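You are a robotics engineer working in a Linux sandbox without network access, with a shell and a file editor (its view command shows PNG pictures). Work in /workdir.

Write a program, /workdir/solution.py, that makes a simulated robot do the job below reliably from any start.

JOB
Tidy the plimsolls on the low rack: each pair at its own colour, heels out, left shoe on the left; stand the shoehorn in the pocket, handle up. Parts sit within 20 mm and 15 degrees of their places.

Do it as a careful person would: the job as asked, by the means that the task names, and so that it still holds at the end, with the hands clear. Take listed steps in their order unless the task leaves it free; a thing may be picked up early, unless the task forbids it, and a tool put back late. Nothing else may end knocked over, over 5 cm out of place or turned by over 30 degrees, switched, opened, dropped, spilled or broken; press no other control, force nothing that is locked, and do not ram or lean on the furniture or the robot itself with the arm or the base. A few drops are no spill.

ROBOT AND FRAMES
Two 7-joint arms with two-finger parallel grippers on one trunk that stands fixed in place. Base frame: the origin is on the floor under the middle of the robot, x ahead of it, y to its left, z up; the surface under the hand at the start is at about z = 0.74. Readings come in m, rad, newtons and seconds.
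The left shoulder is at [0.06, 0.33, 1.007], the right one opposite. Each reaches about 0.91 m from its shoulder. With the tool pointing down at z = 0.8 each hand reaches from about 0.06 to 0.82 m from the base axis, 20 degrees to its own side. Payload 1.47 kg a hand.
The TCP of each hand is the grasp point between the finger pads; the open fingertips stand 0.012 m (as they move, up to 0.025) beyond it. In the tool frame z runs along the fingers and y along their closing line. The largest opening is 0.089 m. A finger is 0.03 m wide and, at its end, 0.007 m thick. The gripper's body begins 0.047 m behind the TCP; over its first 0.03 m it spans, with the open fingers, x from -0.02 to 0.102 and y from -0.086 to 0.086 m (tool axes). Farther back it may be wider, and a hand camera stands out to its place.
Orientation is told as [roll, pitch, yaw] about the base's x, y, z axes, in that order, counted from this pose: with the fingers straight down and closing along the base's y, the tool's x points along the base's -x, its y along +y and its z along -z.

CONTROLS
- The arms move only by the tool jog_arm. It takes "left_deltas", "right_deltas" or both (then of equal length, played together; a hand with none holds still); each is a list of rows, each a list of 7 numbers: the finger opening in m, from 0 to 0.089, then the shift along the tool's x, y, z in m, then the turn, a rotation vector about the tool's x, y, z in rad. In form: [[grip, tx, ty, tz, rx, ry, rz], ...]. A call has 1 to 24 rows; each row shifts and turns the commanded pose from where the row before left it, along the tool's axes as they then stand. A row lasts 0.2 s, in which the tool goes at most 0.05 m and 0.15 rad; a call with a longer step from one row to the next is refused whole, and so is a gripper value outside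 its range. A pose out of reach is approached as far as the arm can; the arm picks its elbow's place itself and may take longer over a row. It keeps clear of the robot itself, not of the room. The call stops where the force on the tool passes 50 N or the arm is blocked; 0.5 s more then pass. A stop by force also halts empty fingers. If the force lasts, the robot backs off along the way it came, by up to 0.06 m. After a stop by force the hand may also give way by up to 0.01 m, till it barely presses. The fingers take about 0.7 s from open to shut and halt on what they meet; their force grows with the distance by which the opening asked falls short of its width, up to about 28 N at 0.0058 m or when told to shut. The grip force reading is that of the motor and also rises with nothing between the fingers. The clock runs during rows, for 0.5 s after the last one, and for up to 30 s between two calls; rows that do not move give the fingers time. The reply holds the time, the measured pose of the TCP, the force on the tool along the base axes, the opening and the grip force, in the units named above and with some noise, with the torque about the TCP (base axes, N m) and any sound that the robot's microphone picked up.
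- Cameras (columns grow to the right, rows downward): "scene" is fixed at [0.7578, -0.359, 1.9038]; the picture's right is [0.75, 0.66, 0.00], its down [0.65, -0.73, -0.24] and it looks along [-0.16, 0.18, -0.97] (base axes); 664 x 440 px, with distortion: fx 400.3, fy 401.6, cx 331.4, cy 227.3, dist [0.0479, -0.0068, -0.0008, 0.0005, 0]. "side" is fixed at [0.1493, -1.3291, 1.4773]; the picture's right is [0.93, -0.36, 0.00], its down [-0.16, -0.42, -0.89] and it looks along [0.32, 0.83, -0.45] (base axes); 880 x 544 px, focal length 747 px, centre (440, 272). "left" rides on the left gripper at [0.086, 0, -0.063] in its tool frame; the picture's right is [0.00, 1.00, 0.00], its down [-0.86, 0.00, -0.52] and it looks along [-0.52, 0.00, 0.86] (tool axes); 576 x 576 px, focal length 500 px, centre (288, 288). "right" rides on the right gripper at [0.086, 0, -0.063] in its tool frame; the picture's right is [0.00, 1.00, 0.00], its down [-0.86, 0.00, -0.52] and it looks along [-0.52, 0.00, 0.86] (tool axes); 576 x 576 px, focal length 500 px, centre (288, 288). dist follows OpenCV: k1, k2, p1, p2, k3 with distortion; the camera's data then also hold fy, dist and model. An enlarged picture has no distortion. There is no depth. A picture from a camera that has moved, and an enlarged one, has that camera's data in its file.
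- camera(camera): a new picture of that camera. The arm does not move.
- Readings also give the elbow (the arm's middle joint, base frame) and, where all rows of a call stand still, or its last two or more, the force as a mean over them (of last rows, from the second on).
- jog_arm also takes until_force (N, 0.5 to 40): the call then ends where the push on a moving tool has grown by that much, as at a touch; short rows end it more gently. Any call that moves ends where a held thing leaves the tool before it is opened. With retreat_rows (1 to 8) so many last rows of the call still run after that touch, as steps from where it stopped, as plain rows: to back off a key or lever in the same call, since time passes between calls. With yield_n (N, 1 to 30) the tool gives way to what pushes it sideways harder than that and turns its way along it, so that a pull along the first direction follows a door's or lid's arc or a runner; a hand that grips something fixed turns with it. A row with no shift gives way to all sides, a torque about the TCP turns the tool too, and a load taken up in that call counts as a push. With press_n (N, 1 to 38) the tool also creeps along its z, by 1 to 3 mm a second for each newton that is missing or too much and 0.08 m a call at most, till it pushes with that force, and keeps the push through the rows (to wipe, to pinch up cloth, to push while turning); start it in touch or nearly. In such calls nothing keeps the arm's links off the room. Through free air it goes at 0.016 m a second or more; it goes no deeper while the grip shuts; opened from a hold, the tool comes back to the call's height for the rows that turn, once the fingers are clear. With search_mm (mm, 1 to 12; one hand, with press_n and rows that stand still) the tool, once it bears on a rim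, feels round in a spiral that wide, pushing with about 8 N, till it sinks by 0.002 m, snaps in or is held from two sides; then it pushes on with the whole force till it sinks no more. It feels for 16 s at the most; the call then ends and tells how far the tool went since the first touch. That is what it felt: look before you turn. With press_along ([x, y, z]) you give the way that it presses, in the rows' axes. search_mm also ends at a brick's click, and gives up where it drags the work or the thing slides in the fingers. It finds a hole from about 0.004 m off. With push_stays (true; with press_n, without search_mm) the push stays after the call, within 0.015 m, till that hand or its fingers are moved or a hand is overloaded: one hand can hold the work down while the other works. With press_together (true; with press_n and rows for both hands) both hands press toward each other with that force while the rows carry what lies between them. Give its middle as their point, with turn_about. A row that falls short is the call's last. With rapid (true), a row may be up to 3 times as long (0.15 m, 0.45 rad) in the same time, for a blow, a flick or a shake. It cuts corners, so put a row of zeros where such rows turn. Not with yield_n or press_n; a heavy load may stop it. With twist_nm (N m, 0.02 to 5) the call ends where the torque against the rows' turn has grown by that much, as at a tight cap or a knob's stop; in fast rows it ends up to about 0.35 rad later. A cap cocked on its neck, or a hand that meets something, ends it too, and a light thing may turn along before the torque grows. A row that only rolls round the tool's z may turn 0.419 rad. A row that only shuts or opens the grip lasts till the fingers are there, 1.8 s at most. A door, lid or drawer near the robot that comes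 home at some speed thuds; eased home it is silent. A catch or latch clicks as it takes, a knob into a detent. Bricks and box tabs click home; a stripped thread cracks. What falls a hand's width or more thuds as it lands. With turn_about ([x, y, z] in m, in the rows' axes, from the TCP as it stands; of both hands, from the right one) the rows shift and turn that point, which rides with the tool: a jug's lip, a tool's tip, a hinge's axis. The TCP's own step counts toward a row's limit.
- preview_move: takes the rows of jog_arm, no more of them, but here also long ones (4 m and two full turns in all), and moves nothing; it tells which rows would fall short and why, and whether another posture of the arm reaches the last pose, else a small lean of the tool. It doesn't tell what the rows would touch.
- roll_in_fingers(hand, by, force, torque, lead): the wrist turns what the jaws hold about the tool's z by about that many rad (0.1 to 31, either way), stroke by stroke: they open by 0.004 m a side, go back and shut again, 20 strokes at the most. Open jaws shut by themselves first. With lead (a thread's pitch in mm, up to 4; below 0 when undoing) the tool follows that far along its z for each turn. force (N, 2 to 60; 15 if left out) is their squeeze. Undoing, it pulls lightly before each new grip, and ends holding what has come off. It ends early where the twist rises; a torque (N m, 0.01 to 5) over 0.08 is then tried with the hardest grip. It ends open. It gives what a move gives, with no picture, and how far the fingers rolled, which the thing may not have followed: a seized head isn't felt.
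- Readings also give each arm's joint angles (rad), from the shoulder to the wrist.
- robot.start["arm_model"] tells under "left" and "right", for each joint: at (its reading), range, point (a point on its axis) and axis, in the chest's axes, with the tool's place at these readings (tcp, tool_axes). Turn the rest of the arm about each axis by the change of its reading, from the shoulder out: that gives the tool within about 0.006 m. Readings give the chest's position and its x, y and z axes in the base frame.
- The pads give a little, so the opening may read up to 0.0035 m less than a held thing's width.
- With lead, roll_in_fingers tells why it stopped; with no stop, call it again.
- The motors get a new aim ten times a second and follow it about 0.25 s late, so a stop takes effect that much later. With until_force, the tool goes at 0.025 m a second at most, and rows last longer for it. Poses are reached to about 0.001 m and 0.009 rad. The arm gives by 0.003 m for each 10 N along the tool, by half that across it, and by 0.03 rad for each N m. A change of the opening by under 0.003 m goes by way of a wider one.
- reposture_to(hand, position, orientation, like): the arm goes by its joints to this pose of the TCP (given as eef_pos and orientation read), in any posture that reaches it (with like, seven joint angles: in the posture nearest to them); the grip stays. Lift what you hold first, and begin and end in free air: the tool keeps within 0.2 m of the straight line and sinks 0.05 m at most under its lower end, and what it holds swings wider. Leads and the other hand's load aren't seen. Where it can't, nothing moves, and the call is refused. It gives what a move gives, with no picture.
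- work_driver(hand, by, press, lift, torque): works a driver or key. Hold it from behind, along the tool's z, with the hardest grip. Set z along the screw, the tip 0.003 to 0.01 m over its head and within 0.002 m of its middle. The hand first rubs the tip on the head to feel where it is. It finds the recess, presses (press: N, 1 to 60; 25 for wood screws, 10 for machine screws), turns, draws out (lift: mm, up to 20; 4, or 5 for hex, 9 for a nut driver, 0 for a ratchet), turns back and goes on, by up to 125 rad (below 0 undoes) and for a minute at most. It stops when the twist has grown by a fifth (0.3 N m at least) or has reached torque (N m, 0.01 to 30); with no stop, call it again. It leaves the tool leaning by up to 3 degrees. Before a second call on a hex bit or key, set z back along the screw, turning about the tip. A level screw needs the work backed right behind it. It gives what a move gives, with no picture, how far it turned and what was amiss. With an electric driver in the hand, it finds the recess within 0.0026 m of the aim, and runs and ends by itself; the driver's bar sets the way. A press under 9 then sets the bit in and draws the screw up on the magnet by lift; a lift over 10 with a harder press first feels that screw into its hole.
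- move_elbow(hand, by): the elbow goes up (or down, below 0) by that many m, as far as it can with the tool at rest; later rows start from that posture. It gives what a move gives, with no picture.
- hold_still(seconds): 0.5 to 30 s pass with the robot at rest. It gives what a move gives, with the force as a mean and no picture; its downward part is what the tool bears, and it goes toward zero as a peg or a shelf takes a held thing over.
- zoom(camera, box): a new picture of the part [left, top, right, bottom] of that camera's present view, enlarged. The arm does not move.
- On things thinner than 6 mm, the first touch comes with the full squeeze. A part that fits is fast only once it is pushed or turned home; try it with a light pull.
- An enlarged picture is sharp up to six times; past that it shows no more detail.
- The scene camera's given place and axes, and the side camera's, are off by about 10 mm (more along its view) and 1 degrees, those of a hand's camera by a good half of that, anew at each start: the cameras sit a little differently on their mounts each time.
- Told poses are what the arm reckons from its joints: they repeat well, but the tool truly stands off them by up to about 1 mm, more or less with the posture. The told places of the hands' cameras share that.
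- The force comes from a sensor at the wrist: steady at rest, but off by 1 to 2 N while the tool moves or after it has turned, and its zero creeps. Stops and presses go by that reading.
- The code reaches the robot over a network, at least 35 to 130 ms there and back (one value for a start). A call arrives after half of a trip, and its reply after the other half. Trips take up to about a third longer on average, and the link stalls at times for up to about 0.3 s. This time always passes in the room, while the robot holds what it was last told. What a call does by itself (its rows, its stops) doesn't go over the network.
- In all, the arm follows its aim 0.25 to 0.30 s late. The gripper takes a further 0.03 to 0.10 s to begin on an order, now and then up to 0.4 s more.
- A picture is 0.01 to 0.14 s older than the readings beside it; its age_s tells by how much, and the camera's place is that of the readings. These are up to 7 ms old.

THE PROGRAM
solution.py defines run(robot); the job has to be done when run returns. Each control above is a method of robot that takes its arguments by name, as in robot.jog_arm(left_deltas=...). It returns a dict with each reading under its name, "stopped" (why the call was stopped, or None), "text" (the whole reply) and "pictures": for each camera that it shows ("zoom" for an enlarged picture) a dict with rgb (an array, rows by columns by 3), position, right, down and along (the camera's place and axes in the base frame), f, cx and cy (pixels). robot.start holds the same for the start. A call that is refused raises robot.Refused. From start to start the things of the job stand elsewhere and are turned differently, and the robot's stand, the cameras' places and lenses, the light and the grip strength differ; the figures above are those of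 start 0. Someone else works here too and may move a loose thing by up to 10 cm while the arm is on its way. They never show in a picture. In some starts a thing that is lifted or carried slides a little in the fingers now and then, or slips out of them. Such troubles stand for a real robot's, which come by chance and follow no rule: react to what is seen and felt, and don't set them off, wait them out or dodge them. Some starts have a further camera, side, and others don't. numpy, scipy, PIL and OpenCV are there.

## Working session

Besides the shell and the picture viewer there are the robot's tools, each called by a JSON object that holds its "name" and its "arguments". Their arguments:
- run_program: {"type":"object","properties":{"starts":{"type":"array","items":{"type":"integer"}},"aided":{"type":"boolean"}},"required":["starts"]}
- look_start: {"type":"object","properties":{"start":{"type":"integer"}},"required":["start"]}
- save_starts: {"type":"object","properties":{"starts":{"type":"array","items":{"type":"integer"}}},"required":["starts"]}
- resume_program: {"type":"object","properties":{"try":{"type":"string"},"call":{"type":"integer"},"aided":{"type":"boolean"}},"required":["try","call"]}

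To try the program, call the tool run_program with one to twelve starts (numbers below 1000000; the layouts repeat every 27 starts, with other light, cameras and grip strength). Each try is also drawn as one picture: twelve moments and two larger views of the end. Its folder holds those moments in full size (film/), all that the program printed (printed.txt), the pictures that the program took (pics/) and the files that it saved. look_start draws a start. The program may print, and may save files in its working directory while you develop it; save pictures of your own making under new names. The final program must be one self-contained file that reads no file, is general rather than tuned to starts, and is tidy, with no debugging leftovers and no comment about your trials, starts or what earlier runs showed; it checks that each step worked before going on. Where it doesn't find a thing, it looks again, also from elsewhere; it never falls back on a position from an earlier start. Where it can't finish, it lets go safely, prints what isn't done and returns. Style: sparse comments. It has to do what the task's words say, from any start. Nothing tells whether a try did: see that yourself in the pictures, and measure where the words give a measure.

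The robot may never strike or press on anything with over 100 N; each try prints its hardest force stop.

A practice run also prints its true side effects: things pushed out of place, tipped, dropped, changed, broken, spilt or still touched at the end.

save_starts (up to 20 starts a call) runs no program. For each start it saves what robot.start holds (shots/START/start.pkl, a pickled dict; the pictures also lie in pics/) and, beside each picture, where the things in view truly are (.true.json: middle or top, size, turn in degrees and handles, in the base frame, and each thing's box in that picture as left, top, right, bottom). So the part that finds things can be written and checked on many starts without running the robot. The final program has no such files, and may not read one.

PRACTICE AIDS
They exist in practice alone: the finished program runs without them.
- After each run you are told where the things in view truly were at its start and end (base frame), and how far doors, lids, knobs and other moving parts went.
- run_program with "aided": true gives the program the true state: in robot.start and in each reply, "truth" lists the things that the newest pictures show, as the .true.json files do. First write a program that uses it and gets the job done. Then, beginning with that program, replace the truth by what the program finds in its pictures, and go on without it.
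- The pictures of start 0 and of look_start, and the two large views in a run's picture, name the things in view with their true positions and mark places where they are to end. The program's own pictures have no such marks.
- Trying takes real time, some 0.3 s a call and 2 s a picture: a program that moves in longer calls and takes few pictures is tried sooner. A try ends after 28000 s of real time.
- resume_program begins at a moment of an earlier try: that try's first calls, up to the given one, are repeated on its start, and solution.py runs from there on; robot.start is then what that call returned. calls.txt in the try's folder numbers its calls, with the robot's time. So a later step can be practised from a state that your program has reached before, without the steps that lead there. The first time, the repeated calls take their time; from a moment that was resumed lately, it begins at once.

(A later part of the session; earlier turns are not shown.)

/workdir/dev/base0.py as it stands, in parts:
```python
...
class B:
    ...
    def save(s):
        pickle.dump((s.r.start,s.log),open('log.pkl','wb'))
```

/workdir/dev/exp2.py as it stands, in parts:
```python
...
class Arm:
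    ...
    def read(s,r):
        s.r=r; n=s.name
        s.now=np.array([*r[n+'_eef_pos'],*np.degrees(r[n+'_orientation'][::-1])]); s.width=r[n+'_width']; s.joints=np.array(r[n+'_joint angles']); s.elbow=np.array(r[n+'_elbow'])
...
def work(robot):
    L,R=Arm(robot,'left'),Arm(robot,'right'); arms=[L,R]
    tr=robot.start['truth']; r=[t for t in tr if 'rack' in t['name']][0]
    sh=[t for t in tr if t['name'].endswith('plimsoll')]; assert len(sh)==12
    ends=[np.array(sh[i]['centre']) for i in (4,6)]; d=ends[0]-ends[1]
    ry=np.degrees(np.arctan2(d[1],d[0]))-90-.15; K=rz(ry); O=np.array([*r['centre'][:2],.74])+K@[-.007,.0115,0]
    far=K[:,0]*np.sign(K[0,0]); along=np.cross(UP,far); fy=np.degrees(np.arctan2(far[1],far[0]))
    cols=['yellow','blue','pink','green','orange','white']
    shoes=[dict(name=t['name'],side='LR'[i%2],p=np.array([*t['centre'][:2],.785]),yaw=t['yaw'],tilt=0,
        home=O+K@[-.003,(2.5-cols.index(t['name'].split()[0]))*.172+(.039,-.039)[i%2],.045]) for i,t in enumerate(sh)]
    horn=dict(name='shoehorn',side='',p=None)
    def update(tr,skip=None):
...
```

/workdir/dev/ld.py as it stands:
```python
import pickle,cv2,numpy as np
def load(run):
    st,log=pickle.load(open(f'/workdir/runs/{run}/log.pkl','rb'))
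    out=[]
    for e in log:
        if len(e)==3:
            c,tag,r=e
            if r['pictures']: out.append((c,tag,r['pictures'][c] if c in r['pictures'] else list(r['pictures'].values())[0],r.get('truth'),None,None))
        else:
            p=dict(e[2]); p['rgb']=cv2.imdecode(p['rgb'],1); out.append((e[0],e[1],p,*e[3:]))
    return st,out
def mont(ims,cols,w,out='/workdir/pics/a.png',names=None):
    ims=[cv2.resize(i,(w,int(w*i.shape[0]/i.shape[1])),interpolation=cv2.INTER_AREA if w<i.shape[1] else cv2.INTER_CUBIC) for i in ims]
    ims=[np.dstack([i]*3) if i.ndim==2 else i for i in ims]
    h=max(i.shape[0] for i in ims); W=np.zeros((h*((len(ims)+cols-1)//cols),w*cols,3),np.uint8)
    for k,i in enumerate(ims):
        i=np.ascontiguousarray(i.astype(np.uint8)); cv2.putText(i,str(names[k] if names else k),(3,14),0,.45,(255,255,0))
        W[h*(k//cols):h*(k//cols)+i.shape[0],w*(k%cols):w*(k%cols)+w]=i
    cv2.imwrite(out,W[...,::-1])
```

View /workdir/pics/a.png

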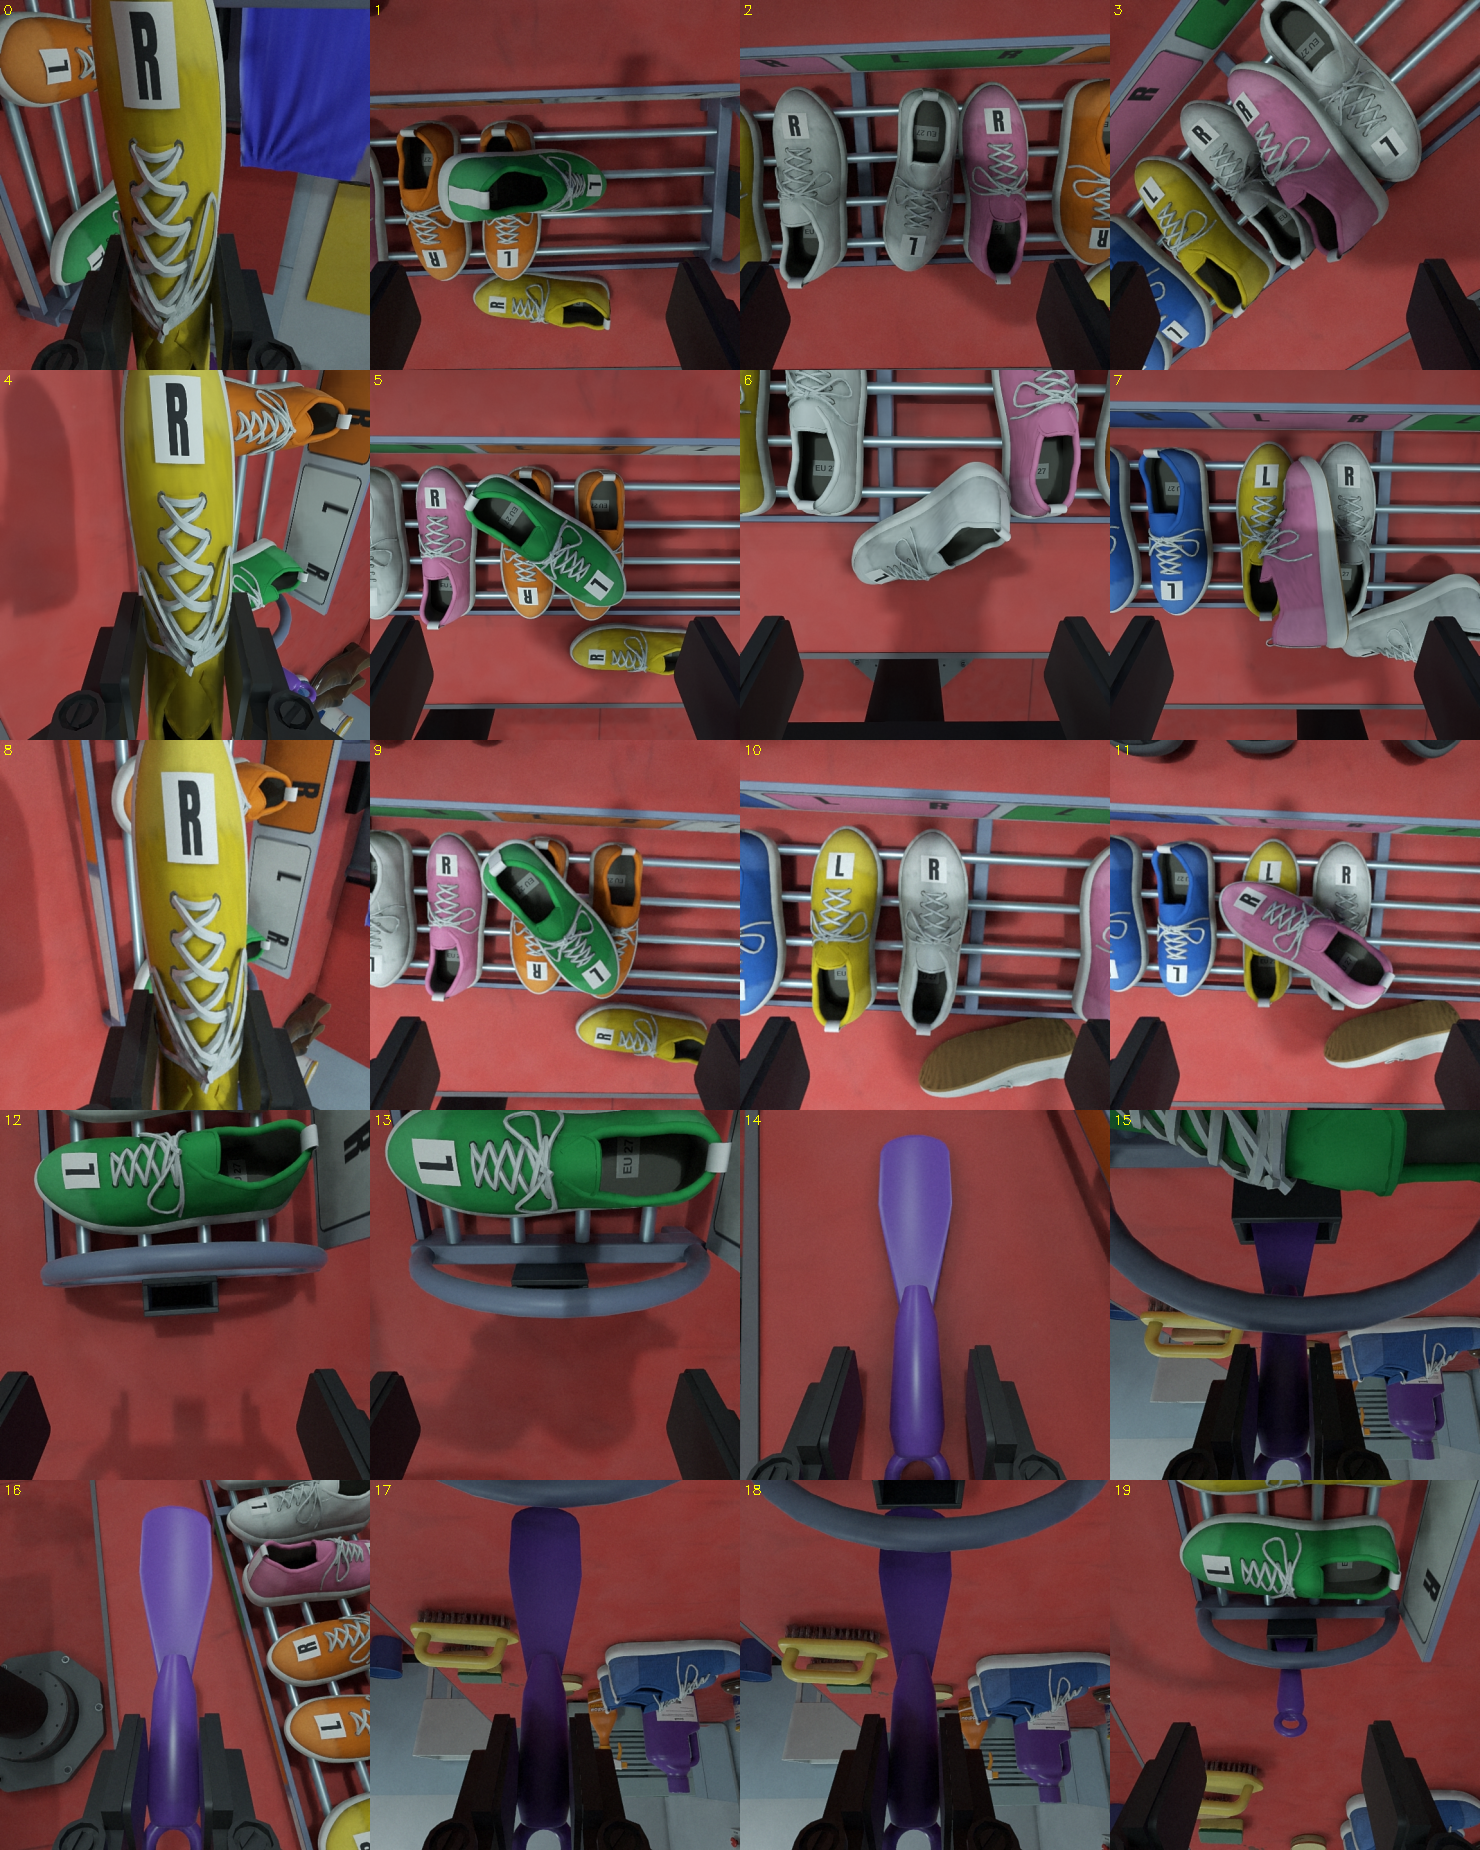

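```bash
cd /workdir && cat > dev/g1.py <<'EOF'
import sys; sys.path.insert(0,'dev')
from ld import *
ims=[]
for r in ('008_start3','008_start7','008_start14'):
    st,log=load(r)
    for e in [e for e in log if e[1]=='open'][:2]:
        im=e[2]['rgb']; hsv=cv2.cvtColor(im,cv2.COLOR_RGB2HSV)
        m=((hsv[...,1]<70)).astype(np.uint8); m[200:]=0; m[:,:180]=0; m[:,420:]=0
        m=cv2.morphologyEx(m,cv2.MORPH_OPEN,np.ones((5,5)))
        c=max(cv2.findContours(m,0,1)[0],key=cv2.contourArea)[:,0]
        q=np.float32([c[np.argmax(c@d)] for d in ([-1,-1],[1,-1],[1,1],[-1,1])]); print(q.tolist())
        H=cv2.getPerspectiveTransform(q,np.float32([[50,50],[450,50],[450,450],[50,450]]))
        t=cv2.warpPerspective(im,H,(500,500))
        g=t.copy()
        for k in range(50,451,40): cv2.line(g,(k,0),(k,500),(255,0,0)); cv2.line(g,(0,k),(500,k),(255,0,0))
        ims.append(cv2.addWeighted(t,.7,g,.3,0))
    if r=='008_start14': ims+=[e[2]['rgb'] for e in log if e[1]=='open'][:2]
mont(ims,4,400)
EOF
python dev/g1.py
```

```text
[[180.0, 9.0], [296.0, 7.0], [311.0, 175.0], [180.0, 177.0]]
[[204.0, 3.0], [348.0, 3.0], [330.0, 151.0], [200.0, 153.0]]
[[204.0, 12.0], [335.0, 16.0], [342.0, 152.0], [218.0, 149.0]]
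[[241.0, 19.0], [359.0, 18.0], [344.0, 142.0], [233.0, 143.0]]
[[232.0, 55.0], [372.0, 58.0], [379.0, 199.0], [246.0, 199.0]]
[[269.0, 51.0], [394.0, 51.0], [376.0, 180.0], [257.0, 180.0]]
```

View /workdir/pics/a.png

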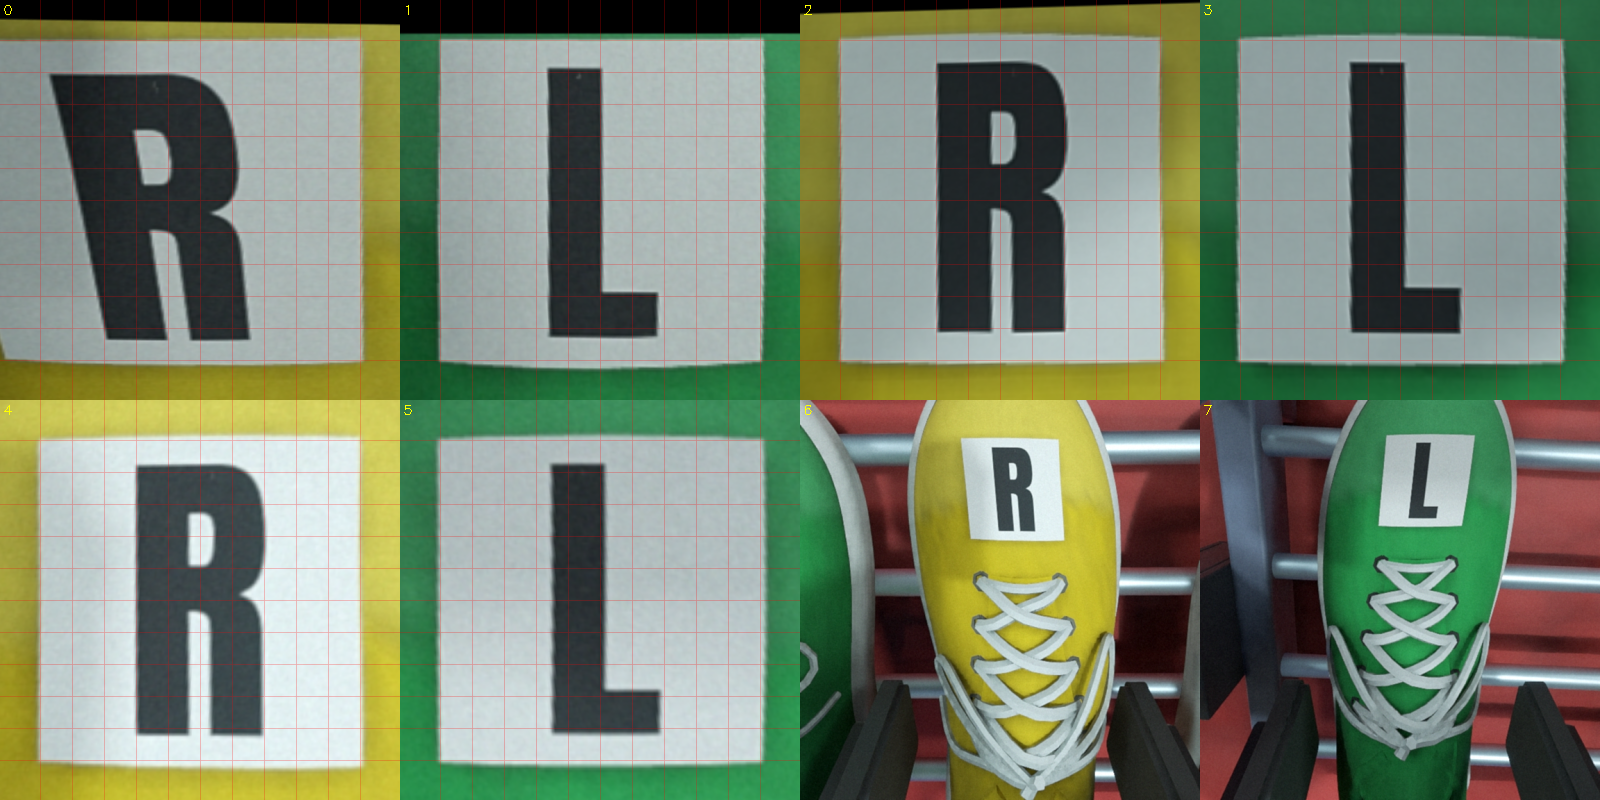

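```bash
cd /workdir && cat > dev/lab.py <<'EOF'
import cv2, numpy as np
GLYPHS = {
    "L": [[(34.5, 8), (51.3, 8), (51.3, 78), (68.5, 78), (68.5, 92), (34.5, 92)]],
    "R": [[(30.3, 8), (59, 8), (67, 12), (70.5, 23), (69.5, 42), (62.5, 48), (69, 54), (70, 62), (70, 92),
           (53.7, 92), (53.5, 56), (46.8, 53), (46.8, 92), (30.3, 92)],
          [(46.8, 22.5), (54.4, 24), (54.4, 38), (46.8, 39.5)]],
}
TILE = 40
def moments(mask):
    m = cv2.moments(mask)
    w, v = np.linalg.eigh(np.array([[m["mu20"], m["mu11"]], [m["mu11"], m["mu02"]]]) / m["m00"])
    frame = np.eye(3)
    frame[:2, :2] = v * np.sqrt(np.maximum(w, .01)) @ v.T
    frame[:2, 2] = m["m10"] / m["m00"], m["m01"] / m["m00"]
    return frame
def glyph(outlines):
    big = np.zeros((400, 400), np.uint8)
    cv2.fillPoly(big, [np.int32(np.array(o) * 4) for o in outlines], 1)
    ink = cv2.resize(np.float32(big), (TILE, TILE), interpolation=cv2.INTER_AREA)
    turns = [cv2.getRotationMatrix2D((0, 0), a, 1) for a in range(0, 360, 10)]
    return cv2.GaussianBlur(1 - ink, (0, 0), .7), [np.vstack([t, [0, 0, 1]]) @ np.linalg.inv(moments(ink)) for t in turns]
LETTERS = {k: glyph(v) for k, v in GLYPHS.items()}
def cut(img, warp):
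    return cv2.warpAffine(img, warp[:2], (TILE, TILE), flags=cv2.INTER_LINEAR | cv2.WARP_INVERSE_MAP, borderMode=cv2.BORDER_REPLICATE)
def read_labels(rgb):
    grey = cv2.GaussianBlur(np.float32(rgb.min(2)), (0, 0), .6)
    paper = cv2.morphologyEx(grey, cv2.MORPH_CLOSE, np.ones((31, 31)))
    bright = cv2.GaussianBlur(np.float32(rgb.max(2)), (0, 0), .6)
    n, parts, stats, _ = cv2.connectedComponentsWithStats(np.uint8(bright < .62 * paper))
    found = []
    for i, (x, y, w, h, area) in enumerate(stats):
        if not i or not 35 < area < 9000 or min(x, y) < 1 or max(x + w, y + h) > len(rgb) - 1 or max(w, h) > 190: continue
        frame = moments(np.uint8(parts[y:y + h, x:x + w] == i)); frame[:2, 2] += x, y
        best = None
        for side, (tile, turns) in LETTERS.items():
            inner = tile[1:-1, 5:-5]
            fits = [cv2.matchTemplate(cut(grey, frame @ t)[1:-1, 5:-5], inner, cv2.TM_CCOEFF_NORMED)[0, 0] for t in turns]
            if max(fits) < .6: continue
            shift = np.array([[1, 0, 5], [0, 1, 1], [0, 0, 1.]])
            warp = frame @ turns[np.argmax(fits)] @ shift
            x0, y0 = max(x - 30, 0), max(y - 30, 0)
            warp[:2, 2] -= x0, y0
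            try:
                fit, warp = cv2.findTransformECC(inner.copy(), grey[y0:y + h + 30, x0:x + w + 30], np.float32(warp[:2]), cv2.MOTION_AFFINE, (3, 30, 1e-4), None, 1)
            except cv2.error: continue
            if best is None or fit > best[0]:
                best = fit, side, warp @ [TILE / 2 - 5.5, TILE / 2 - 1.5, 1] + (x0, y0), warp[:, :2] * TILE
        if best and best[0] > .8:
            fit, side, at, span = best
            ring = at + np.array([(a, b) for a in (-.7, .7) for b in (-.3, 0, .3)] + [(a, -.72) for a in (-.3, 0, .3)]) @ span.T
            rim = at + np.array([(a, b) for a in (-.35, .35) for b in (-.3, -.1, .1, .3)]) @ span.T
            f = lambda p: np.median(cv2.remap(rgb, np.float32(p[None]), None, 1, borderMode=1)[0], 0)
            found.append((fit, side, at, span, f(ring), f(rim)))
    return found
EOF
cat > dev/g2.py <<'EOF'
import sys,time; sys.path.insert(0,'dev')
from ld import *; from lab import *
import colorsys
res=[]; t0=time.time(); n=0
def do(src,rgb):
    global n; n+=1
    for l in read_labels(rgb):
        fit,side,at,span,c,w=l
        M=np.c_[span/32,at-span@[1,1]]
        res.append((src,l,cv2.warpAffine(rgb,M,(64,64),flags=17)))
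for r in ('007_start2','007_start10','007_start26','008_start3','008_start7','008_start14'):
    st,log=load(r)
    for i,e in enumerate(log):
        if e[0]!='scene': do((r,i,e[1]),e[2]['rgb'])
for s in range(27):
    d=pickle.load(open(f'shots/{s}/start.pkl','rb'))
    for c in ('left','right'): do((s,c,'start'),d['pictures'][c]['rgb'])
print(n,len(res),time.time()-t0)
pickle.dump(res,open('/tmp/labs.pkl','wb'))
res.sort(key=lambda r:r[1][0])
print(np.histogram([r[1][0] for r in res],np.arange(.8,1.001,.01))[0])
sel=[r for r in res if r[1][0]>.88][:400:2]
mont([r[2] for r in sel],20,76,names=['%.3f%s'%(r[1][0],r[1][1]) for r in sel])
EOF
python dev/g2.py
```

```text
402 6375 351.6342074871063
[650 727 770 763 752 692 525 244  86  33  13  11   7   8  18  38  99 183
 425 331]
```

View /workdir/pics/a.png

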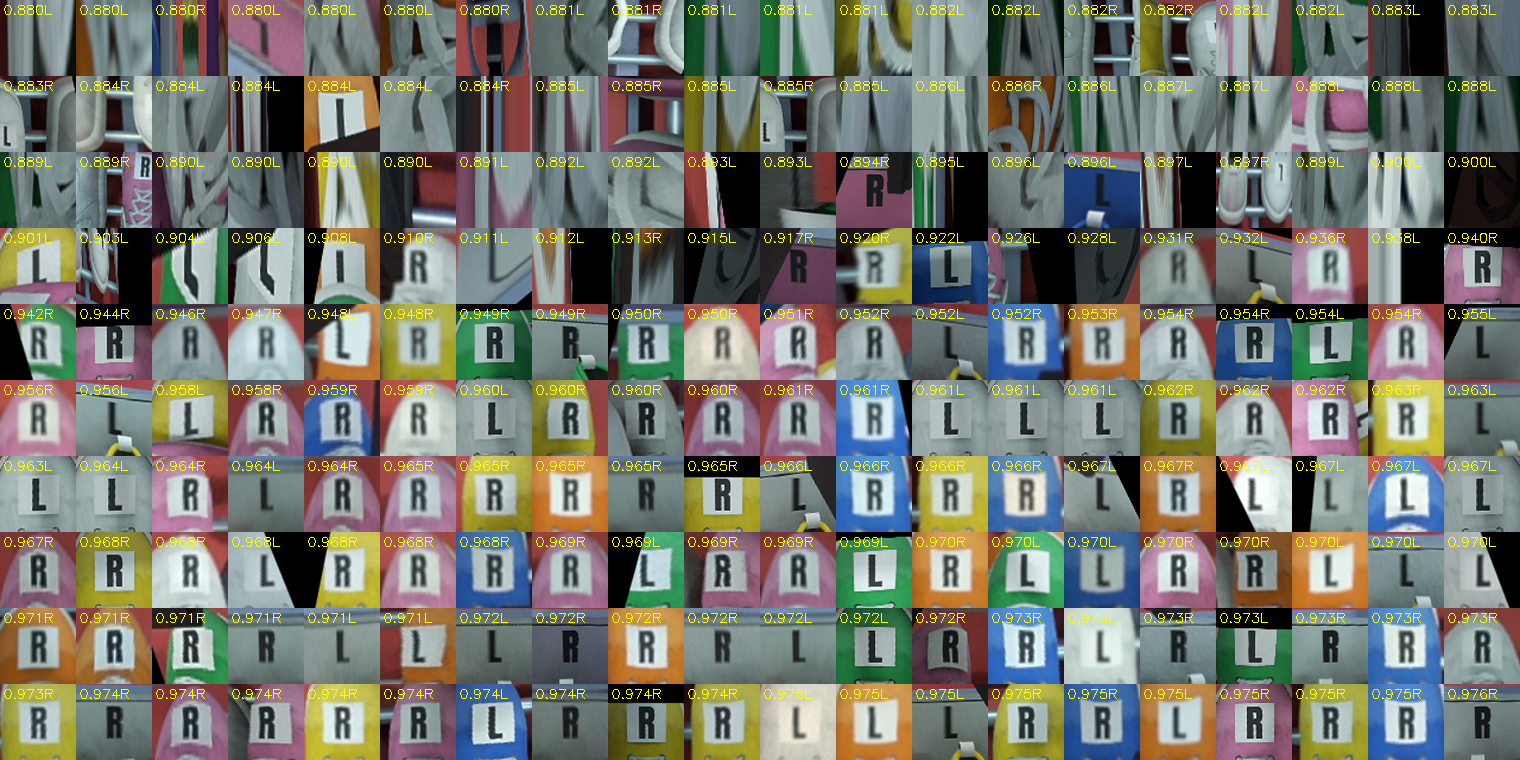

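```bash
cd /workdir && python - <<'EOF'
s=open('dev/lab.py').read()
s=s.replace("np.float32(rgb.min(2))","np.float32(rgb.max(2))").replace("    bright = cv2.GaussianBlur(np.float32(rgb.max(2)), (0, 0), .6)\n","").replace("bright < .62 * paper","(grey < .62 * paper) & (paper > 45)")
s=s.replace("        best = None\n","        best = None\n        if np.linalg.cond(frame[:2,:2]) > 10 or not 5 < area/np.linalg.det(frame) < 12.5: continue\n")
s=s.replace("if max(fits) < .6: continue","if max(fits) < .76: continue").replace("warp[:, :2] * TILE\n","warp[:, :2] * TILE; X=max(fits),np.linalg.cond(frame[:2,:2]),area/np.linalg.det(frame)\n").replace("best[0] > .8:","best[0] > .9:\n            XX.append((best[0],*X))")
s+="XX=[]\n"
open('dev/lab.py','w').write(s)
EOF
cat >> dev/g2.py <<'EOF'
X=np.array(XX); X=X[X[:,0]>.95]; print(np.percentile(X,[0,.3,1,5,50,95,99,100],axis=0).round(2))
im=np.full((520,1460,3),40,np.uint8)
for src,(fit,side,at,span,c,w),_ in res:
    if fit<.935: continue
    for col,r in ((c,3),(w,1)):
        h,s,v=colorsys.rgb_to_hsv(*col/255); cv2.circle(im,(int(h*1440)+10,int(510-s*500)),r,tuple(map(int,col[::-1])),-1)
for h in range(0,361,20): cv2.putText(im,str(h),(h*4+3,515),0,.4,(255,255,255))
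for s in range(10): cv2.putText(im,str(s/10),(0,514-s*50),0,.4,(255,255,255))
cv2.imwrite('pics/b.png',im)
EOF
python dev/g2.py
```

```text
402 1476 332.0662806034088
[  0   0   0   0   0   0   0   0   0   0  43   9  16  27  42  94 170 294
 411 370]
[[ 0.95  0.81  1.05  7.06]
 [ 0.95  0.86  1.1   8.02]
 [ 0.95  0.9   1.16  8.28]
 [ 0.96  0.92  1.48  8.59]
 [ 0.98  0.96  2.44  9.48]
 [ 1.    0.99  4.3  10.76]
 [ 1.    0.99  6.55 11.81]
 [ 1.    1.    9.96 12.08]]
```

View /workdir/pics/b.png

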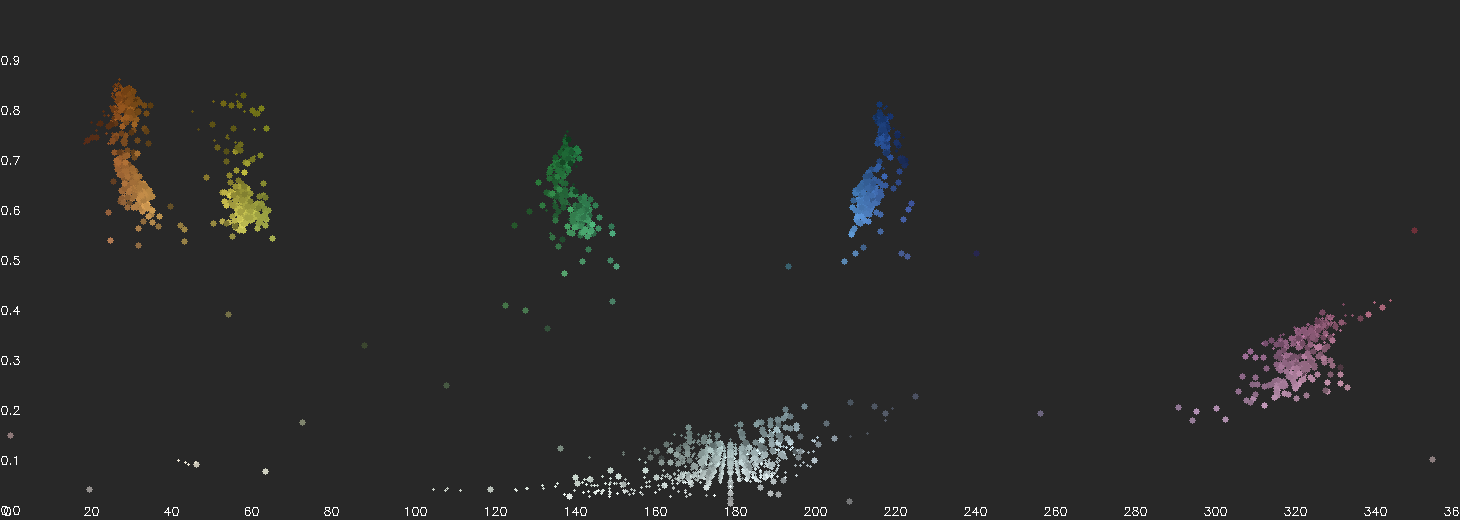

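```bash
cd /workdir && cat > dev/p0.py <<'EOF'
"""Sort the plimsolls on the low rack and stand the shoehorn in its pocket."""
import itertools
from collections import Counter, namedtuple
from functools import cached_property

import cv2
import numpy as np
from scipy.optimize import least_squares
from scipy.spatial.transform import Rotation

TABLE = 0.74
UP = np.array([0.0, 0.0, 1.0])
RNG = np.random.default_rng(0)


class Stuck(Exception):
    """A step could not be done."""


# ---------------------------------------------------------------- geometry

def norm(v):
    return np.linalg.norm(v, axis=-1)


def unit(v):
    return v / (norm(v)[..., None] + 1e-12)


def wrap(degrees):
    return (degrees + 180) % 360 - 180


def heading(v):
    return np.degrees(np.arctan2(v[1], v[0]))


def frame(at=(0, 0, 0), yaw=0, pitch=0, roll=0):
    pose = np.eye(4)
    pose[:3, :3] = Rotation.from_euler("ZYX", [yaw, pitch, roll], degrees=True).as_matrix()
    pose[:3, 3] = at
    return pose


def apply(pose, points):
    return np.asarray(points) @ pose[:3, :3].T + pose[:3, 3]


def local(pose, points):
    return (np.asarray(points) - pose[:3, 3]) @ pose[:3, :3]


def apart(a, b):
    """Distance in metres and angle in degrees between two poses."""
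    cos = (np.sum(a[:3, :3] * b[:3, :3]) - 1) / 2
    return norm(a[:3, 3] - b[:3, 3]), np.degrees(np.arccos(np.clip(cos, -1, 1)))


def within(a, b, metres, degrees):
    distance, angle = apart(a, b)
    return distance < metres and angle < degrees


def tilt(axis):
    return np.degrees(np.arccos(np.clip(axis[2], -1, 1)))


def grid(*axes):
    return np.stack(np.meshgrid(*axes, indexing="ij"), -1).reshape(-1, len(axes))


EOF
cat > dev/p1.py <<'EOF'
# ---------------------------------------------------------------- pictures

COLOURS = ("yellow", "blue", "pink", "green", "orange", "white")
TINTS = {  # hue in degrees, saturation
    "yellow": (57, 0.68), "blue": (215, 0.70), "pink": (322, 0.33), "green": (140, 0.62),
    "orange": (29, 0.72), "white": (170, 0.07), "red": (358, 0.58), "purple": (265, 0.58),
    "steel": (222, 0.32),
}
GLYPHS = {  # outlines in percent of the label
    "L": [[(34.5, 8), (51.3, 8), (51.3, 78), (68.5, 78), (68.5, 92), (34.5, 92)]],
    "R": [[(30.3, 8), (59, 8), (67, 12), (70.5, 23), (69.5, 42), (62.5, 48), (69, 54), (70, 62),
           (70, 92), (53.7, 92), (53.5, 56), (46.8, 53), (46.8, 92), (30.3, 92)],
          [(46.8, 22.5), (54.4, 24), (54.4, 38), (46.8, 39.5)]],
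}
Letter = namedtuple("Letter", "side at span paper around")


def chroma(hue, saturation):
    return np.stack([saturation * np.cos(np.radians(hue)), saturation * np.sin(np.radians(hue))], -1)


def tints(rgb):
    """Soft membership of each pixel in each of the TINTS."""
    hsv = cv2.cvtColor(np.float32(rgb), cv2.COLOR_RGB2HSV)
    centres = np.float32([chroma(*t) for t in TINTS.values()])
    near = 2 * np.tensordot(centres, chroma(hsv[..., 0], hsv[..., 1]), (1, 2))
    near -= (centres ** 2).sum(1)[:, None, None]
    weights = np.exp(np.maximum(near - near.max(0), -0.3) / 0.015)
    return dict(zip(TINTS, weights / weights.sum(0)))


def sample(image, pixels, outside=None):
    edge = cv2.BORDER_REPLICATE if outside is None else cv2.BORDER_CONSTANT
    return cv2.remap(image, np.float32(pixels), None, cv2.INTER_LINEAR,
                     borderMode=edge, borderValue=outside or 0)


def blob_frame(mask):
    """Affine map from a round blob of unit spread to this one."""
    m = cv2.moments(mask)
    spread, axes = np.linalg.eigh(np.array([[m["mu20"], m["mu11"]], [m["mu11"], m["mu02"]]]) / m["m00"])
    out = np.eye(3)
    out[:2, :2] = axes * np.sqrt(np.maximum(spread, 0.01)) @ axes.T
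    out[:2, 2] = m["m10"] / m["m00"], m["m01"] / m["m00"]
    return out


class Glyph:
    def __init__(self, side):
        ink = np.zeros((400, 400), np.uint8)
        cv2.fillPoly(ink, [np.int32(np.array(o) * 4) for o in GLYPHS[side]], 1)
        ink = cv2.resize(np.float32(ink[10:-10, 50:-50]), (30, 38), interpolation=cv2.INTER_AREA)
        self.side = side
        self.tile = cv2.GaussianBlur(1 - ink, (0, 0), 0.7)
        back = np.linalg.inv(blob_frame(ink))
        self.turns = np.array([frame(yaw=a)[:3, :3] @ back for a in range(0, 360, 10)])
        spots = grid(range(0, 30, 2), range(0, 38, 2), [1])
        self.spots = spots @ self.turns.transpose(0, 2, 1)
        shades = self.tile[spots[:, 1], spots[:, 0]]
        self.shades = unit(shades - shades.mean())

    def match(self, patch, blob):
        shades = sample(patch, self.spots @ blob[:2].T)
        likeness = unit(shades - shades.mean(1, keepdims=True)) @ self.shades
        if likeness.max() < 0.85:
            return None
        warp = np.float32(blob @ self.turns[likeness.argmax()])[:2]
        try:
            likeness, warp = cv2.findTransformECC(self.tile, patch, warp, cv2.MOTION_AFFINE,
                                                  (3, 30, 1e-4), None, 1)
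        except cv2.error:
            return None
        return (likeness, self.side, warp @ [14.5, 18.5, 1], warp[:, :2] * 40) if likeness > 0.93 else None


ALPHABET = [Glyph(side) for side in GLYPHS]


class View:
    """A picture with its camera; `mount` is the camera's offset from its told place."""

    def __init__(self, picture, mount=np.zeros(6)):
        self.rgb = np.ascontiguousarray(picture["rgb"])
        self.focal = np.array([picture["f"], picture.get("fy", picture["f"])])
        self.centre = np.array([picture["cx"], picture["cy"]]) - 0.5
        self.bend = picture.get("dist")
        u, _, vt = np.linalg.svd(np.array([picture["right"], picture["down"], picture["along"]]).T)
        self.told = u @ vt, np.array(picture["position"])
        self.remount(mount)

    def remount(self, mount):
        axes, at = self.told
        self.at = at + axes @ mount[:3]
        self.axes = axes @ Rotation.from_rotvec(mount[3:]).as_matrix()

    def pixels(self, points):
        seen = (np.asarray(points) - self.at) @ self.axes
        flat = seen[..., :2] / np.maximum(seen[..., 2:], 1e-3)
        if self.bend is not None:
            r2 = np.minimum((flat ** 2).sum(-1, keepdims=True), 1.5)
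            flat = flat * (1 + self.bend[0] * r2 + self.bend[1] * r2 ** 2)
        return flat * self.focal + self.centre

    def shows(self, points, margin=0):
        pixels = self.pixels(points)
        return np.all((pixels >= margin) & (pixels < np.array(self.rgb.shape[1::-1]) - margin), -1)

    def rays(self, pixels):
        flat = (np.asarray(pixels) - self.centre) / self.focal
        return unit(flat @ self.axes[:, :2].T + self.axes[:, 2])

    def on_plane(self, pixels, point, normal=UP):
        rays = self.rays(pixels)
        return self.at + rays * ((point - self.at) @ normal / (rays @ normal))[..., None]

    def tint_at(self, pixels):
        shares = tints(np.median(sample(self.rgb, pixels[None]), 1, keepdims=True))
        return max(shares, key=lambda name: shares[name].item())

    @cached_property
    def maps(self):
        rgb = cv2.GaussianBlur(self.rgb, (0, 0), 0.8)
        maps = tints(rgb)
        grey = maps["white"] + maps["steel"]
        light = rgb.max(2) / np.float32(np.percentile(rgb.max(2), 80))
        maps["dark"] = np.clip((0.30 + 0.25 * grey - light) / 0.15, 0, 1)
        maps["white"] = maps["white"] * (1 - maps["dark"])
        return {name: np.uint8(255 * m) for name, m in maps.items()}

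    @cached_property
    def letters(self):
        grey = cv2.GaussianBlur(np.float32(self.rgb.max(2)), (0, 0), 0.6)
        paper = cv2.morphologyEx(grey, cv2.MORPH_CLOSE, np.ones((31, 31)))
        _, blobs, boxes, _ = cv2.connectedComponentsWithStats(np.uint8((grey < 0.62 * paper) & (paper > 45)))
        found = []
        for i, (x, y, w, h, area) in enumerate(boxes):
            if not 35 < area < 9000 or max(w, h) > 190:
                continue
            corner = max(x - 30, 0), max(y - 30, 0)
            window = slice(corner[1], y + h + 30), slice(corner[0], x + w + 30)
            blob = blob_frame(np.uint8(blobs[window] == i))
            if np.linalg.cond(blob[:2, :2]) > 7 or not 6 < area / np.linalg.det(blob) < 12.3:
                continue
            matches = [m for m in (glyph.match(grey[window], blob) for glyph in ALPHABET) if m]
            if matches:
                _, side, at, span = max(matches, key=lambda m: m[0])
                at = at + corner
                found.append(Letter(side, at, span,
                                    self.tint_at(at + grid([-0.34, 0.34], [-0.3, -0.1, 0.1, 0.3]) @ span.T),
                                    self.tint_at(at + grid([-0.63, 0, 0.63], [-0.7, -0.6, 0.6, 0.7]) @ span.T)))
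        return found


EOF
cat > dev/g3.py <<'EOF'
import sys,time; sys.path.insert(0,'dev')
from ld import *
exec(open('dev/p0.py').read()+open('dev/p1.py').read())
np.set_printoptions(precision=4,suppress=True,linewidth=200)
def tri(obs):
    A=np.zeros((3,3));b=np.zeros(3)
    for v,uv in obs:
        d=v.rays(uv);M=np.eye(3)-np.outer(d,d);A+=M;b+=M@v.at
    return np.linalg.solve(A,b)
out={}
for r in ('007_start2','007_start10','007_start26','008_start3','008_start7','008_start14'):
    st,log=load(r); tr=st['truth']; rk=[t for t in tr if 'low' in t['name']][0]; sh=[t for t in tr if t['name'].endswith('plimsoll')]
    T={(t['name'].split()[0],'LR'[i%2]):frame([*t['centre'][:2],.785],t['yaw']) for i,t in enumerate(sh)}
    d=np.subtract(sh[4]['centre'],sh[6]['centre']); K=frame([*rk['centre'][:2],.74],heading(d)-90.15)@frame([-.007,.0115,0])
    for c in ('left','right'):
        vs=[View(e[2]) for e in log if e[1]=='survey' and e[0]==c]
        if not vs: continue
        t0=time.time(); obs={}
        for v in vs:
            for l in v.letters:
                P=v.on_plane(l.at,UP*.82); k=(l.around,l.side)
                if l.paper=='white' and k in T and norm(P-apply(T[k],[.054,0,.035]))<.025: obs.setdefault(('shoe',)+k,[]).append((v,l))
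                elif abs(local(K,v.on_plane(l.at,UP*.846))[0]-.102)<.025: obs.setdefault(('card',l.paper,l.side),[]).append((v,l))
                else: print('   other',l.side,l.paper,l.around,local(K,P))
        dt=time.time()-t0
        nc=[(k[1][0]+k[2],len(o)) for k,o in obs.items() if k[0]=='card']
        obs={k:o for k,o in obs.items() if len(o)>1}
        def res(x):
            for v in vs: v.remount(x)
            R=[]
            for k,o in obs.items():
                P=tri([(v,l.at) for v,l in o]); R+=[(v.pixels(P)-l.at)*norm(P-v.at)/500 for v,l in o]
            return np.ravel(R)
        o=least_squares(res,np.zeros(6),loss='soft_l1',f_scale=.0005,x_scale=.01); print(r,c,(o.x*1000).round(1),'rms',(res(o.x).std()*1000).round(2),'t',round(dt,1),nc)
        for k,o in obs.items():
            if len(o)<3: continue
            F=T[k[1:]] if k[0]=='shoe' else K@frame([0,(2.5-COLOURS.index(k[1]))*.172,0])
            P=[local(F,tri([(v,l.at+l.span@d) for v,l in o])) for d in ([0,0],[.5,0],[-.5,0],[0,.5],[0,-.5])]
            out.setdefault((k[0],k[2]),[]).append([*P[0],*(P[1]-P[2]),*(P[3]-P[4])])
            if k[0]=='card': out.setdefault(k[1],[]).append([*P[0]-[0,.039*(1 if k[2]=='L' else -1),0]])
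for k,v in out.items(): print(k,len(v),(np.median(v,0)*1000).round(1),(np.std(v,0)*1000).round(1))
EOF
python dev/g3.py
```

```text
007_start2 left [-3.9 -3.1  4.   8.6  7.1 -6.4] rms 0.15 t 0.6 [('pR', 2), ('pL', 3), ('bR', 4), ('bL', 5), ('yR', 3), ('yL', 2)]
007_start2 right [ -3.9  -0.5  -2.3 -16.1  -1.6  -0.2] rms 0.08 t 0.5 [('gL', 2), ('gR', 3), ('oL', 4), ('oR', 4), ('wL', 3), ('wR', 2)]
007_start10 left [  0.8  -3.5   8.3 -10.    7.5  -0.1] rms 0.09 t 0.4 [('gL', 2), ('pR', 2), ('pL', 4), ('bL', 4), ('yR', 2), ('yL', 2), ('bR', 2)]
007_start10 right [ 0.7 -2.  14.  -9.5  3.1 -3.2] rms 0.3 t 0.5 [('gR', 2), ('oL', 3), ('oR', 6), ('wL', 5), ('wR', 2)]
007_start26 left [ 0.7  4.7  1.4  4.2 -1.6  0.6] rms 0.09 t 0.8 [('gR', 2), ('oL', 2), ('oR', 2), ('gL', 1), ('wR', 1), ('wL', 1)]
007_start26 right [  1.3   4.4   5.9  -4.8 -13.3  -7.3] rms 0.08 t 0.3 [('bR', 2), ('bL', 4), ('yR', 3), ('pL', 1), ('yL', 1)]
008_start3 right [ 5.  -1.1 -2.   0.4 -2.8  8.8] rms 0.08 t 0.4 [('gR', 2), ('oL', 4), ('oR', 5), ('wL', 3), ('wR', 2)]
008_start7 right [-1.2  2.  -3.8 -6.7 12.6 -4.3] rms 0.24 t 0.4 [('gL', 2), ('gR', 2), ('oL', 4), ('oR', 5), ('wL', 4), ('wR', 2)]
   other L pink orange [ 0.007  -0.2622  0.08  ]
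008_start14 right [-3.6 -5.6  2.2  7.6 -7.4 -7. ] rms 0.1 t 0.4 [('gL', 2), ('gR', 3), ('oL', 3), ('oR', 5), ('wL', 4), ('wR', 2)]
('shoe', 'L') 12 [ 54.1  -1.5  35.3  -0.6 -19.1   0.8 -20.2   1.9   2.7] [1.  0.7 1.1 0.3 0.3 0.6 0.2 0.1 0.5]
('shoe', 'R') 22 [ 53.8   2.2  35.4  -0.2 -20.3   0.2 -20.3  -1.8   3.7] [0.8 0.9 1.  0.2 0.1 0.4 0.1 0.1 1. ]
('card', 'L') 15 [100.1  40.7 109.    0.  -33.1  -0.1  -0.2  -0.1 -32.2] [0.7 0.9 1.1 0.5 0.8 2.1 0.1 0.3 1. ]
pink 2 [100.    2.2 110.3] [0.  0.2 0.4]
('card', 'R') 10 [100.1 -39.2 109.   -0.1 -33.3  -0.4  -0.1   0.4 -32.3] [0.8 0.8 0.7 0.1 0.1 0.5 0.1 0.  0.2]
blue 4 [100.2   1.8 109.9] [0.5 1.2 0.3]
yellow 2 [100.8   0.5 109.8] [0.5 0.6 0.2]
green 2 [100.7  -0.2 108.9] [1.  0.1 0.5]
orange 10 [ 99.8  -0.1 108.5] [0.8 1.3 0.7]
white 5 [ 99.7   1.6 108.7] [0.9 0.5 0.5]
```

```bash
cd /workdir && cat > dev/g4.py <<'EOF'
import sys,time; sys.path.insert(0,'dev')
from ld import *
exec(open('dev/p0.py').read()+open('dev/p1.py').read())
np.set_printoptions(precision=4,suppress=True,linewidth=200)
def tri(obs):
    A=np.zeros((3,3));b=np.zeros(3)
    for v,uv in obs:
        d=v.rays(uv);M=np.eye(3)-np.outer(d,d);A+=M;b+=M@v.at
    return np.linalg.solve(A,b)
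st,log=load('006_start0'); x0=np.load('dev/fix0r.npy')
vs=[View(e[2],x0) for e in log if e[1]=='round']
o=[(v,l) for v in vs for l in v.letters if l.side=='R' and l.paper=='white' and norm(v.on_plane(l.at,UP*.775)-[.394,-.1,.775])<.02]
def res(x):
    for v in vs: v.remount(x)
    P=tri([(v,l.at) for v,l in o]); return np.ravel([(v.pixels(P)-l.at)*norm(P-v.at)/500 for v,l in o])
x=least_squares(res,x0,loss='soft_l1',f_scale=.0005,x_scale=.01).x; print(x*1000,res(x).std(),len(o)); np.save('/tmp/fix006.npy',x)
P=tri([(v,l.at) for v,l in o]); print(P)
T=frame(P,90)@frame([-.054,-.002,-.0353]); print(T); np.save('/tmp/T006.npy',T)
X,Y,Z=np.arange(-94,95,2),np.arange(-40,41),np.arange(0,76,1)
G=apply(T,grid(X,Y,Z)/1000); ok=np.zeros(len(G))
for v in vs:
    ok+=sample(v.maps['red'],v.pixels(G).reshape(len(X),-1,2),0).ravel()>128
V=(ok<1).reshape(len(X),len(Y),len(Z))
for i in range(2,len(X)-1,3):
    s=V[i]; f=lambda z:'%3d..%3d'%(Y[s[:,z]].min(),Y[s[:,z]].max()) if s[:,z].any() else '        '
    print('%4d'%X[i],' | '.join(f(z) for z in (6,12,20,28,36,44,52)),' top',Z[s.any(0)].max() if s.any() else '')
# horn
hv=[(i,View(e[2],x),e[3]) for i,e in enumerate(log) if e[0]=='right' and i>=30]
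print([(i,[ (t['centre'],t['yaw'],t['tilt']) for t in tr if t['name']=='shoehorn']) for i,v,tr in hv])
t=[t for t in st['truth'] if t['name']=='shoehorn'][0]; H=frame(t['centre'],t['yaw'])
ims=[]
def rect(v,H,z=0,side=False):
    a,b=np.arange(-.04,.04,.00025),np.arange(-.1,.1,.00025)
    g=grid(-a,b,[z])[:,[1,2,0] if side else [1,0,2]]
    im=sample(v.rgb,v.pixels(apply(H,g)).reshape(len(a),len(b),2)); g=im.copy()
    for k in range(0,800,40): cv2.line(g,(k,0),(k,320),(0,255,255),1+(k==400)); cv2.line(g,(0,k),(800,k),(0,255,255),1+(k==160))
    return cv2.addWeighted(im,.75,g,.25,0)
ims=[rect(hv[0][1],H),rect(hv[1][1],H),rect(vs[0],T,.045),rect(vs[0],T,.012),rect(vs[5],T@frame([0,0,.03]),0,True),rect(vs[5],T@frame([0,0,.03]),.027,True)]
mont(ims,2,800)
EOF
python dev/g4.py
```

```text
[11.3667  4.9116  3.5655  4.5781 -4.7474  5.7601] 0.0002314508881442673 13
[ 0.3915 -0.1008  0.7746]
[[ 0.     -1.      0.      0.3935]
 [ 1.      0.      0.     -0.1548]
 [ 0.      0.      1.      0.7393]
 [ 0.      0.      0.      1.    ]]
 -90          |          |          |          |          |          |           top 
 -84 -14.. 15 | -14.. 15 |  -9..  7 |  -3..  5 |   0..  3 |          |           top 38
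 -78 -20.. 23 | -18.. 23 | -18.. 18 | -17.. 17 | -15.. 13 | -13.. 13 |  -8..  8  top 65
 -72 -24.. 26 | -23.. 24 | -21.. 24 | -21.. 22 | -19.. 20 | -17.. 19 | -14.. 15  top 69
 -66 -23.. 28 | -25.. 27 | -23.. 24 | -21.. 21 | -20.. 22 | -19.. 20 | -16.. 17  top 69
 -60 -24.. 28 | -26.. 27 | -23.. 23 | -22.. 22 | -21.. 22 | -19.. 20 | -16.. 19  top 75
 -54 -26.. 27 | -27.. 27 | -23.. 23 | -24.. 23 | -21.. 22 | -19.. 20 | -15.. 17  top 75
 -48 -26.. 27 | -27.. 26 | -26.. 23 | -24.. 22 | -22.. 22 | -20.. 20 | -15.. 16  top 68
 -42 -27.. 25 | -27.. 25 | -22.. 25 | -24.. 24 | -21.. 21 | -20.. 19 | -16.. 15  top 69
 -36 -28.. 26 | -28.. 24 | -24.. 24 | -23.. 23 | -22.. 21 | -20.. 18 | -17.. 14  top 69
 -30 -22.. 26 | -28.. 25 | -24.. 24 | -21.. 18 | -22.. 22 | -21.. 18 | -18.. 14  top 69
 -24 -27.. 26 | -26.. 25 | -25.. 24 | -23.. 23 | -22.. 20 | -21.. 17 | -18.. 13  top 74
 -18 -28.. 25 | -27.. 25 | -26.. 24 | -24.. 22 | -24.. 18 | -21.. 16 | -17.. 12  top 68
 -12 -28.. 26 | -27.. 26 | -22.. 24 | -25.. 21 | -24.. 19 | -21.. 15 | -16.. 11  top 68
  -6 -30.. 27 | -29.. 26 | -27.. 22 | -26.. 23 | -23.. 20 | -20.. 16 | -16.. 10  top 68
   0 -29.. 28 | -29.. 27 | -28.. 20 | -26.. 20 | -21.. 20 | -19.. 12 | -14..  9  top 67
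   6 -31.. 29 | -30.. 28 | -29.. 21 | -26.. 24 | -21.. 20 | -19.. 16 | -13.. 11  top 65
  12 -31.. 30 | -31.. 29 | -29.. 26 | -25.. 23 | -20.. 20 | -17.. 17 | -13.. 13  top 63
  18 -32.. 30 | -31.. 28 | -27.. 26 | -24.. 24 | -19.. 19 | -14.. 15 |  -8..  9  top 60
  24 -32.. 28 | -31.. 30 | -28.. 26 | -24.. 24 | -19.. 20 | -13.. 14 |   6..  9  top 57
  30 -32.. 32 | -30.. 31 | -27.. 26 | -23.. 24 | -17.. 19 | -10.. 13 |           top 51
  36 -31.. 30 | -30.. 31 | -25.. 27 | -22.. 24 | -16.. 18 |  -5.. 13 |           top 51
  42 -30.. 33 | -29.. 31 | -25.. 28 | -21.. 24 | -15.. 18 |  -6.. 13 |           top 48
  48 -29.. 33 | -28.. 31 | -23.. 27 | -20.. 23 |  -8.. 17 |   8.. 11 |           top 44
  54 -27.. 32 | -23.. 31 | -21.. 26 | -18.. 22 |  -5.. 17 |          |           top 42
  60 -25.. 28 | -23.. 30 | -20.. 26 | -13.. 21 |  -1.. 14 |          |           top 39
  66 -22.. 28 | -21.. 27 | -17.. 24 | -10.. 19 |   4..  7 |          |           top 36
  72 -17.. 25 | -19.. 26 | -13.. 21 |  -8.. 15 |          |          |           top 33
  78 -12.. 19 | -14.. 21 | -10.. 17 |  -1.. 10 |          |          |           top 30
  84   2..  4 |  -7.. 14 |  -2.. 11 |          |          |          |           top 22
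  90          |          |          |          |          |          |           top 
[(30, [([0.378, -0.403, 0.747], -70.0, 88)]), (31, [([0.378, -0.403, 0.747], -122.0, 88)]), (33, [([0.378, -0.403, 0.987], -123.0, 88)]), (34, [([0.575, -0.676, 0.955], -92.0, 2)]), (36, [([0.574, -0.675, 0.926], -92.0, 2)])]
```

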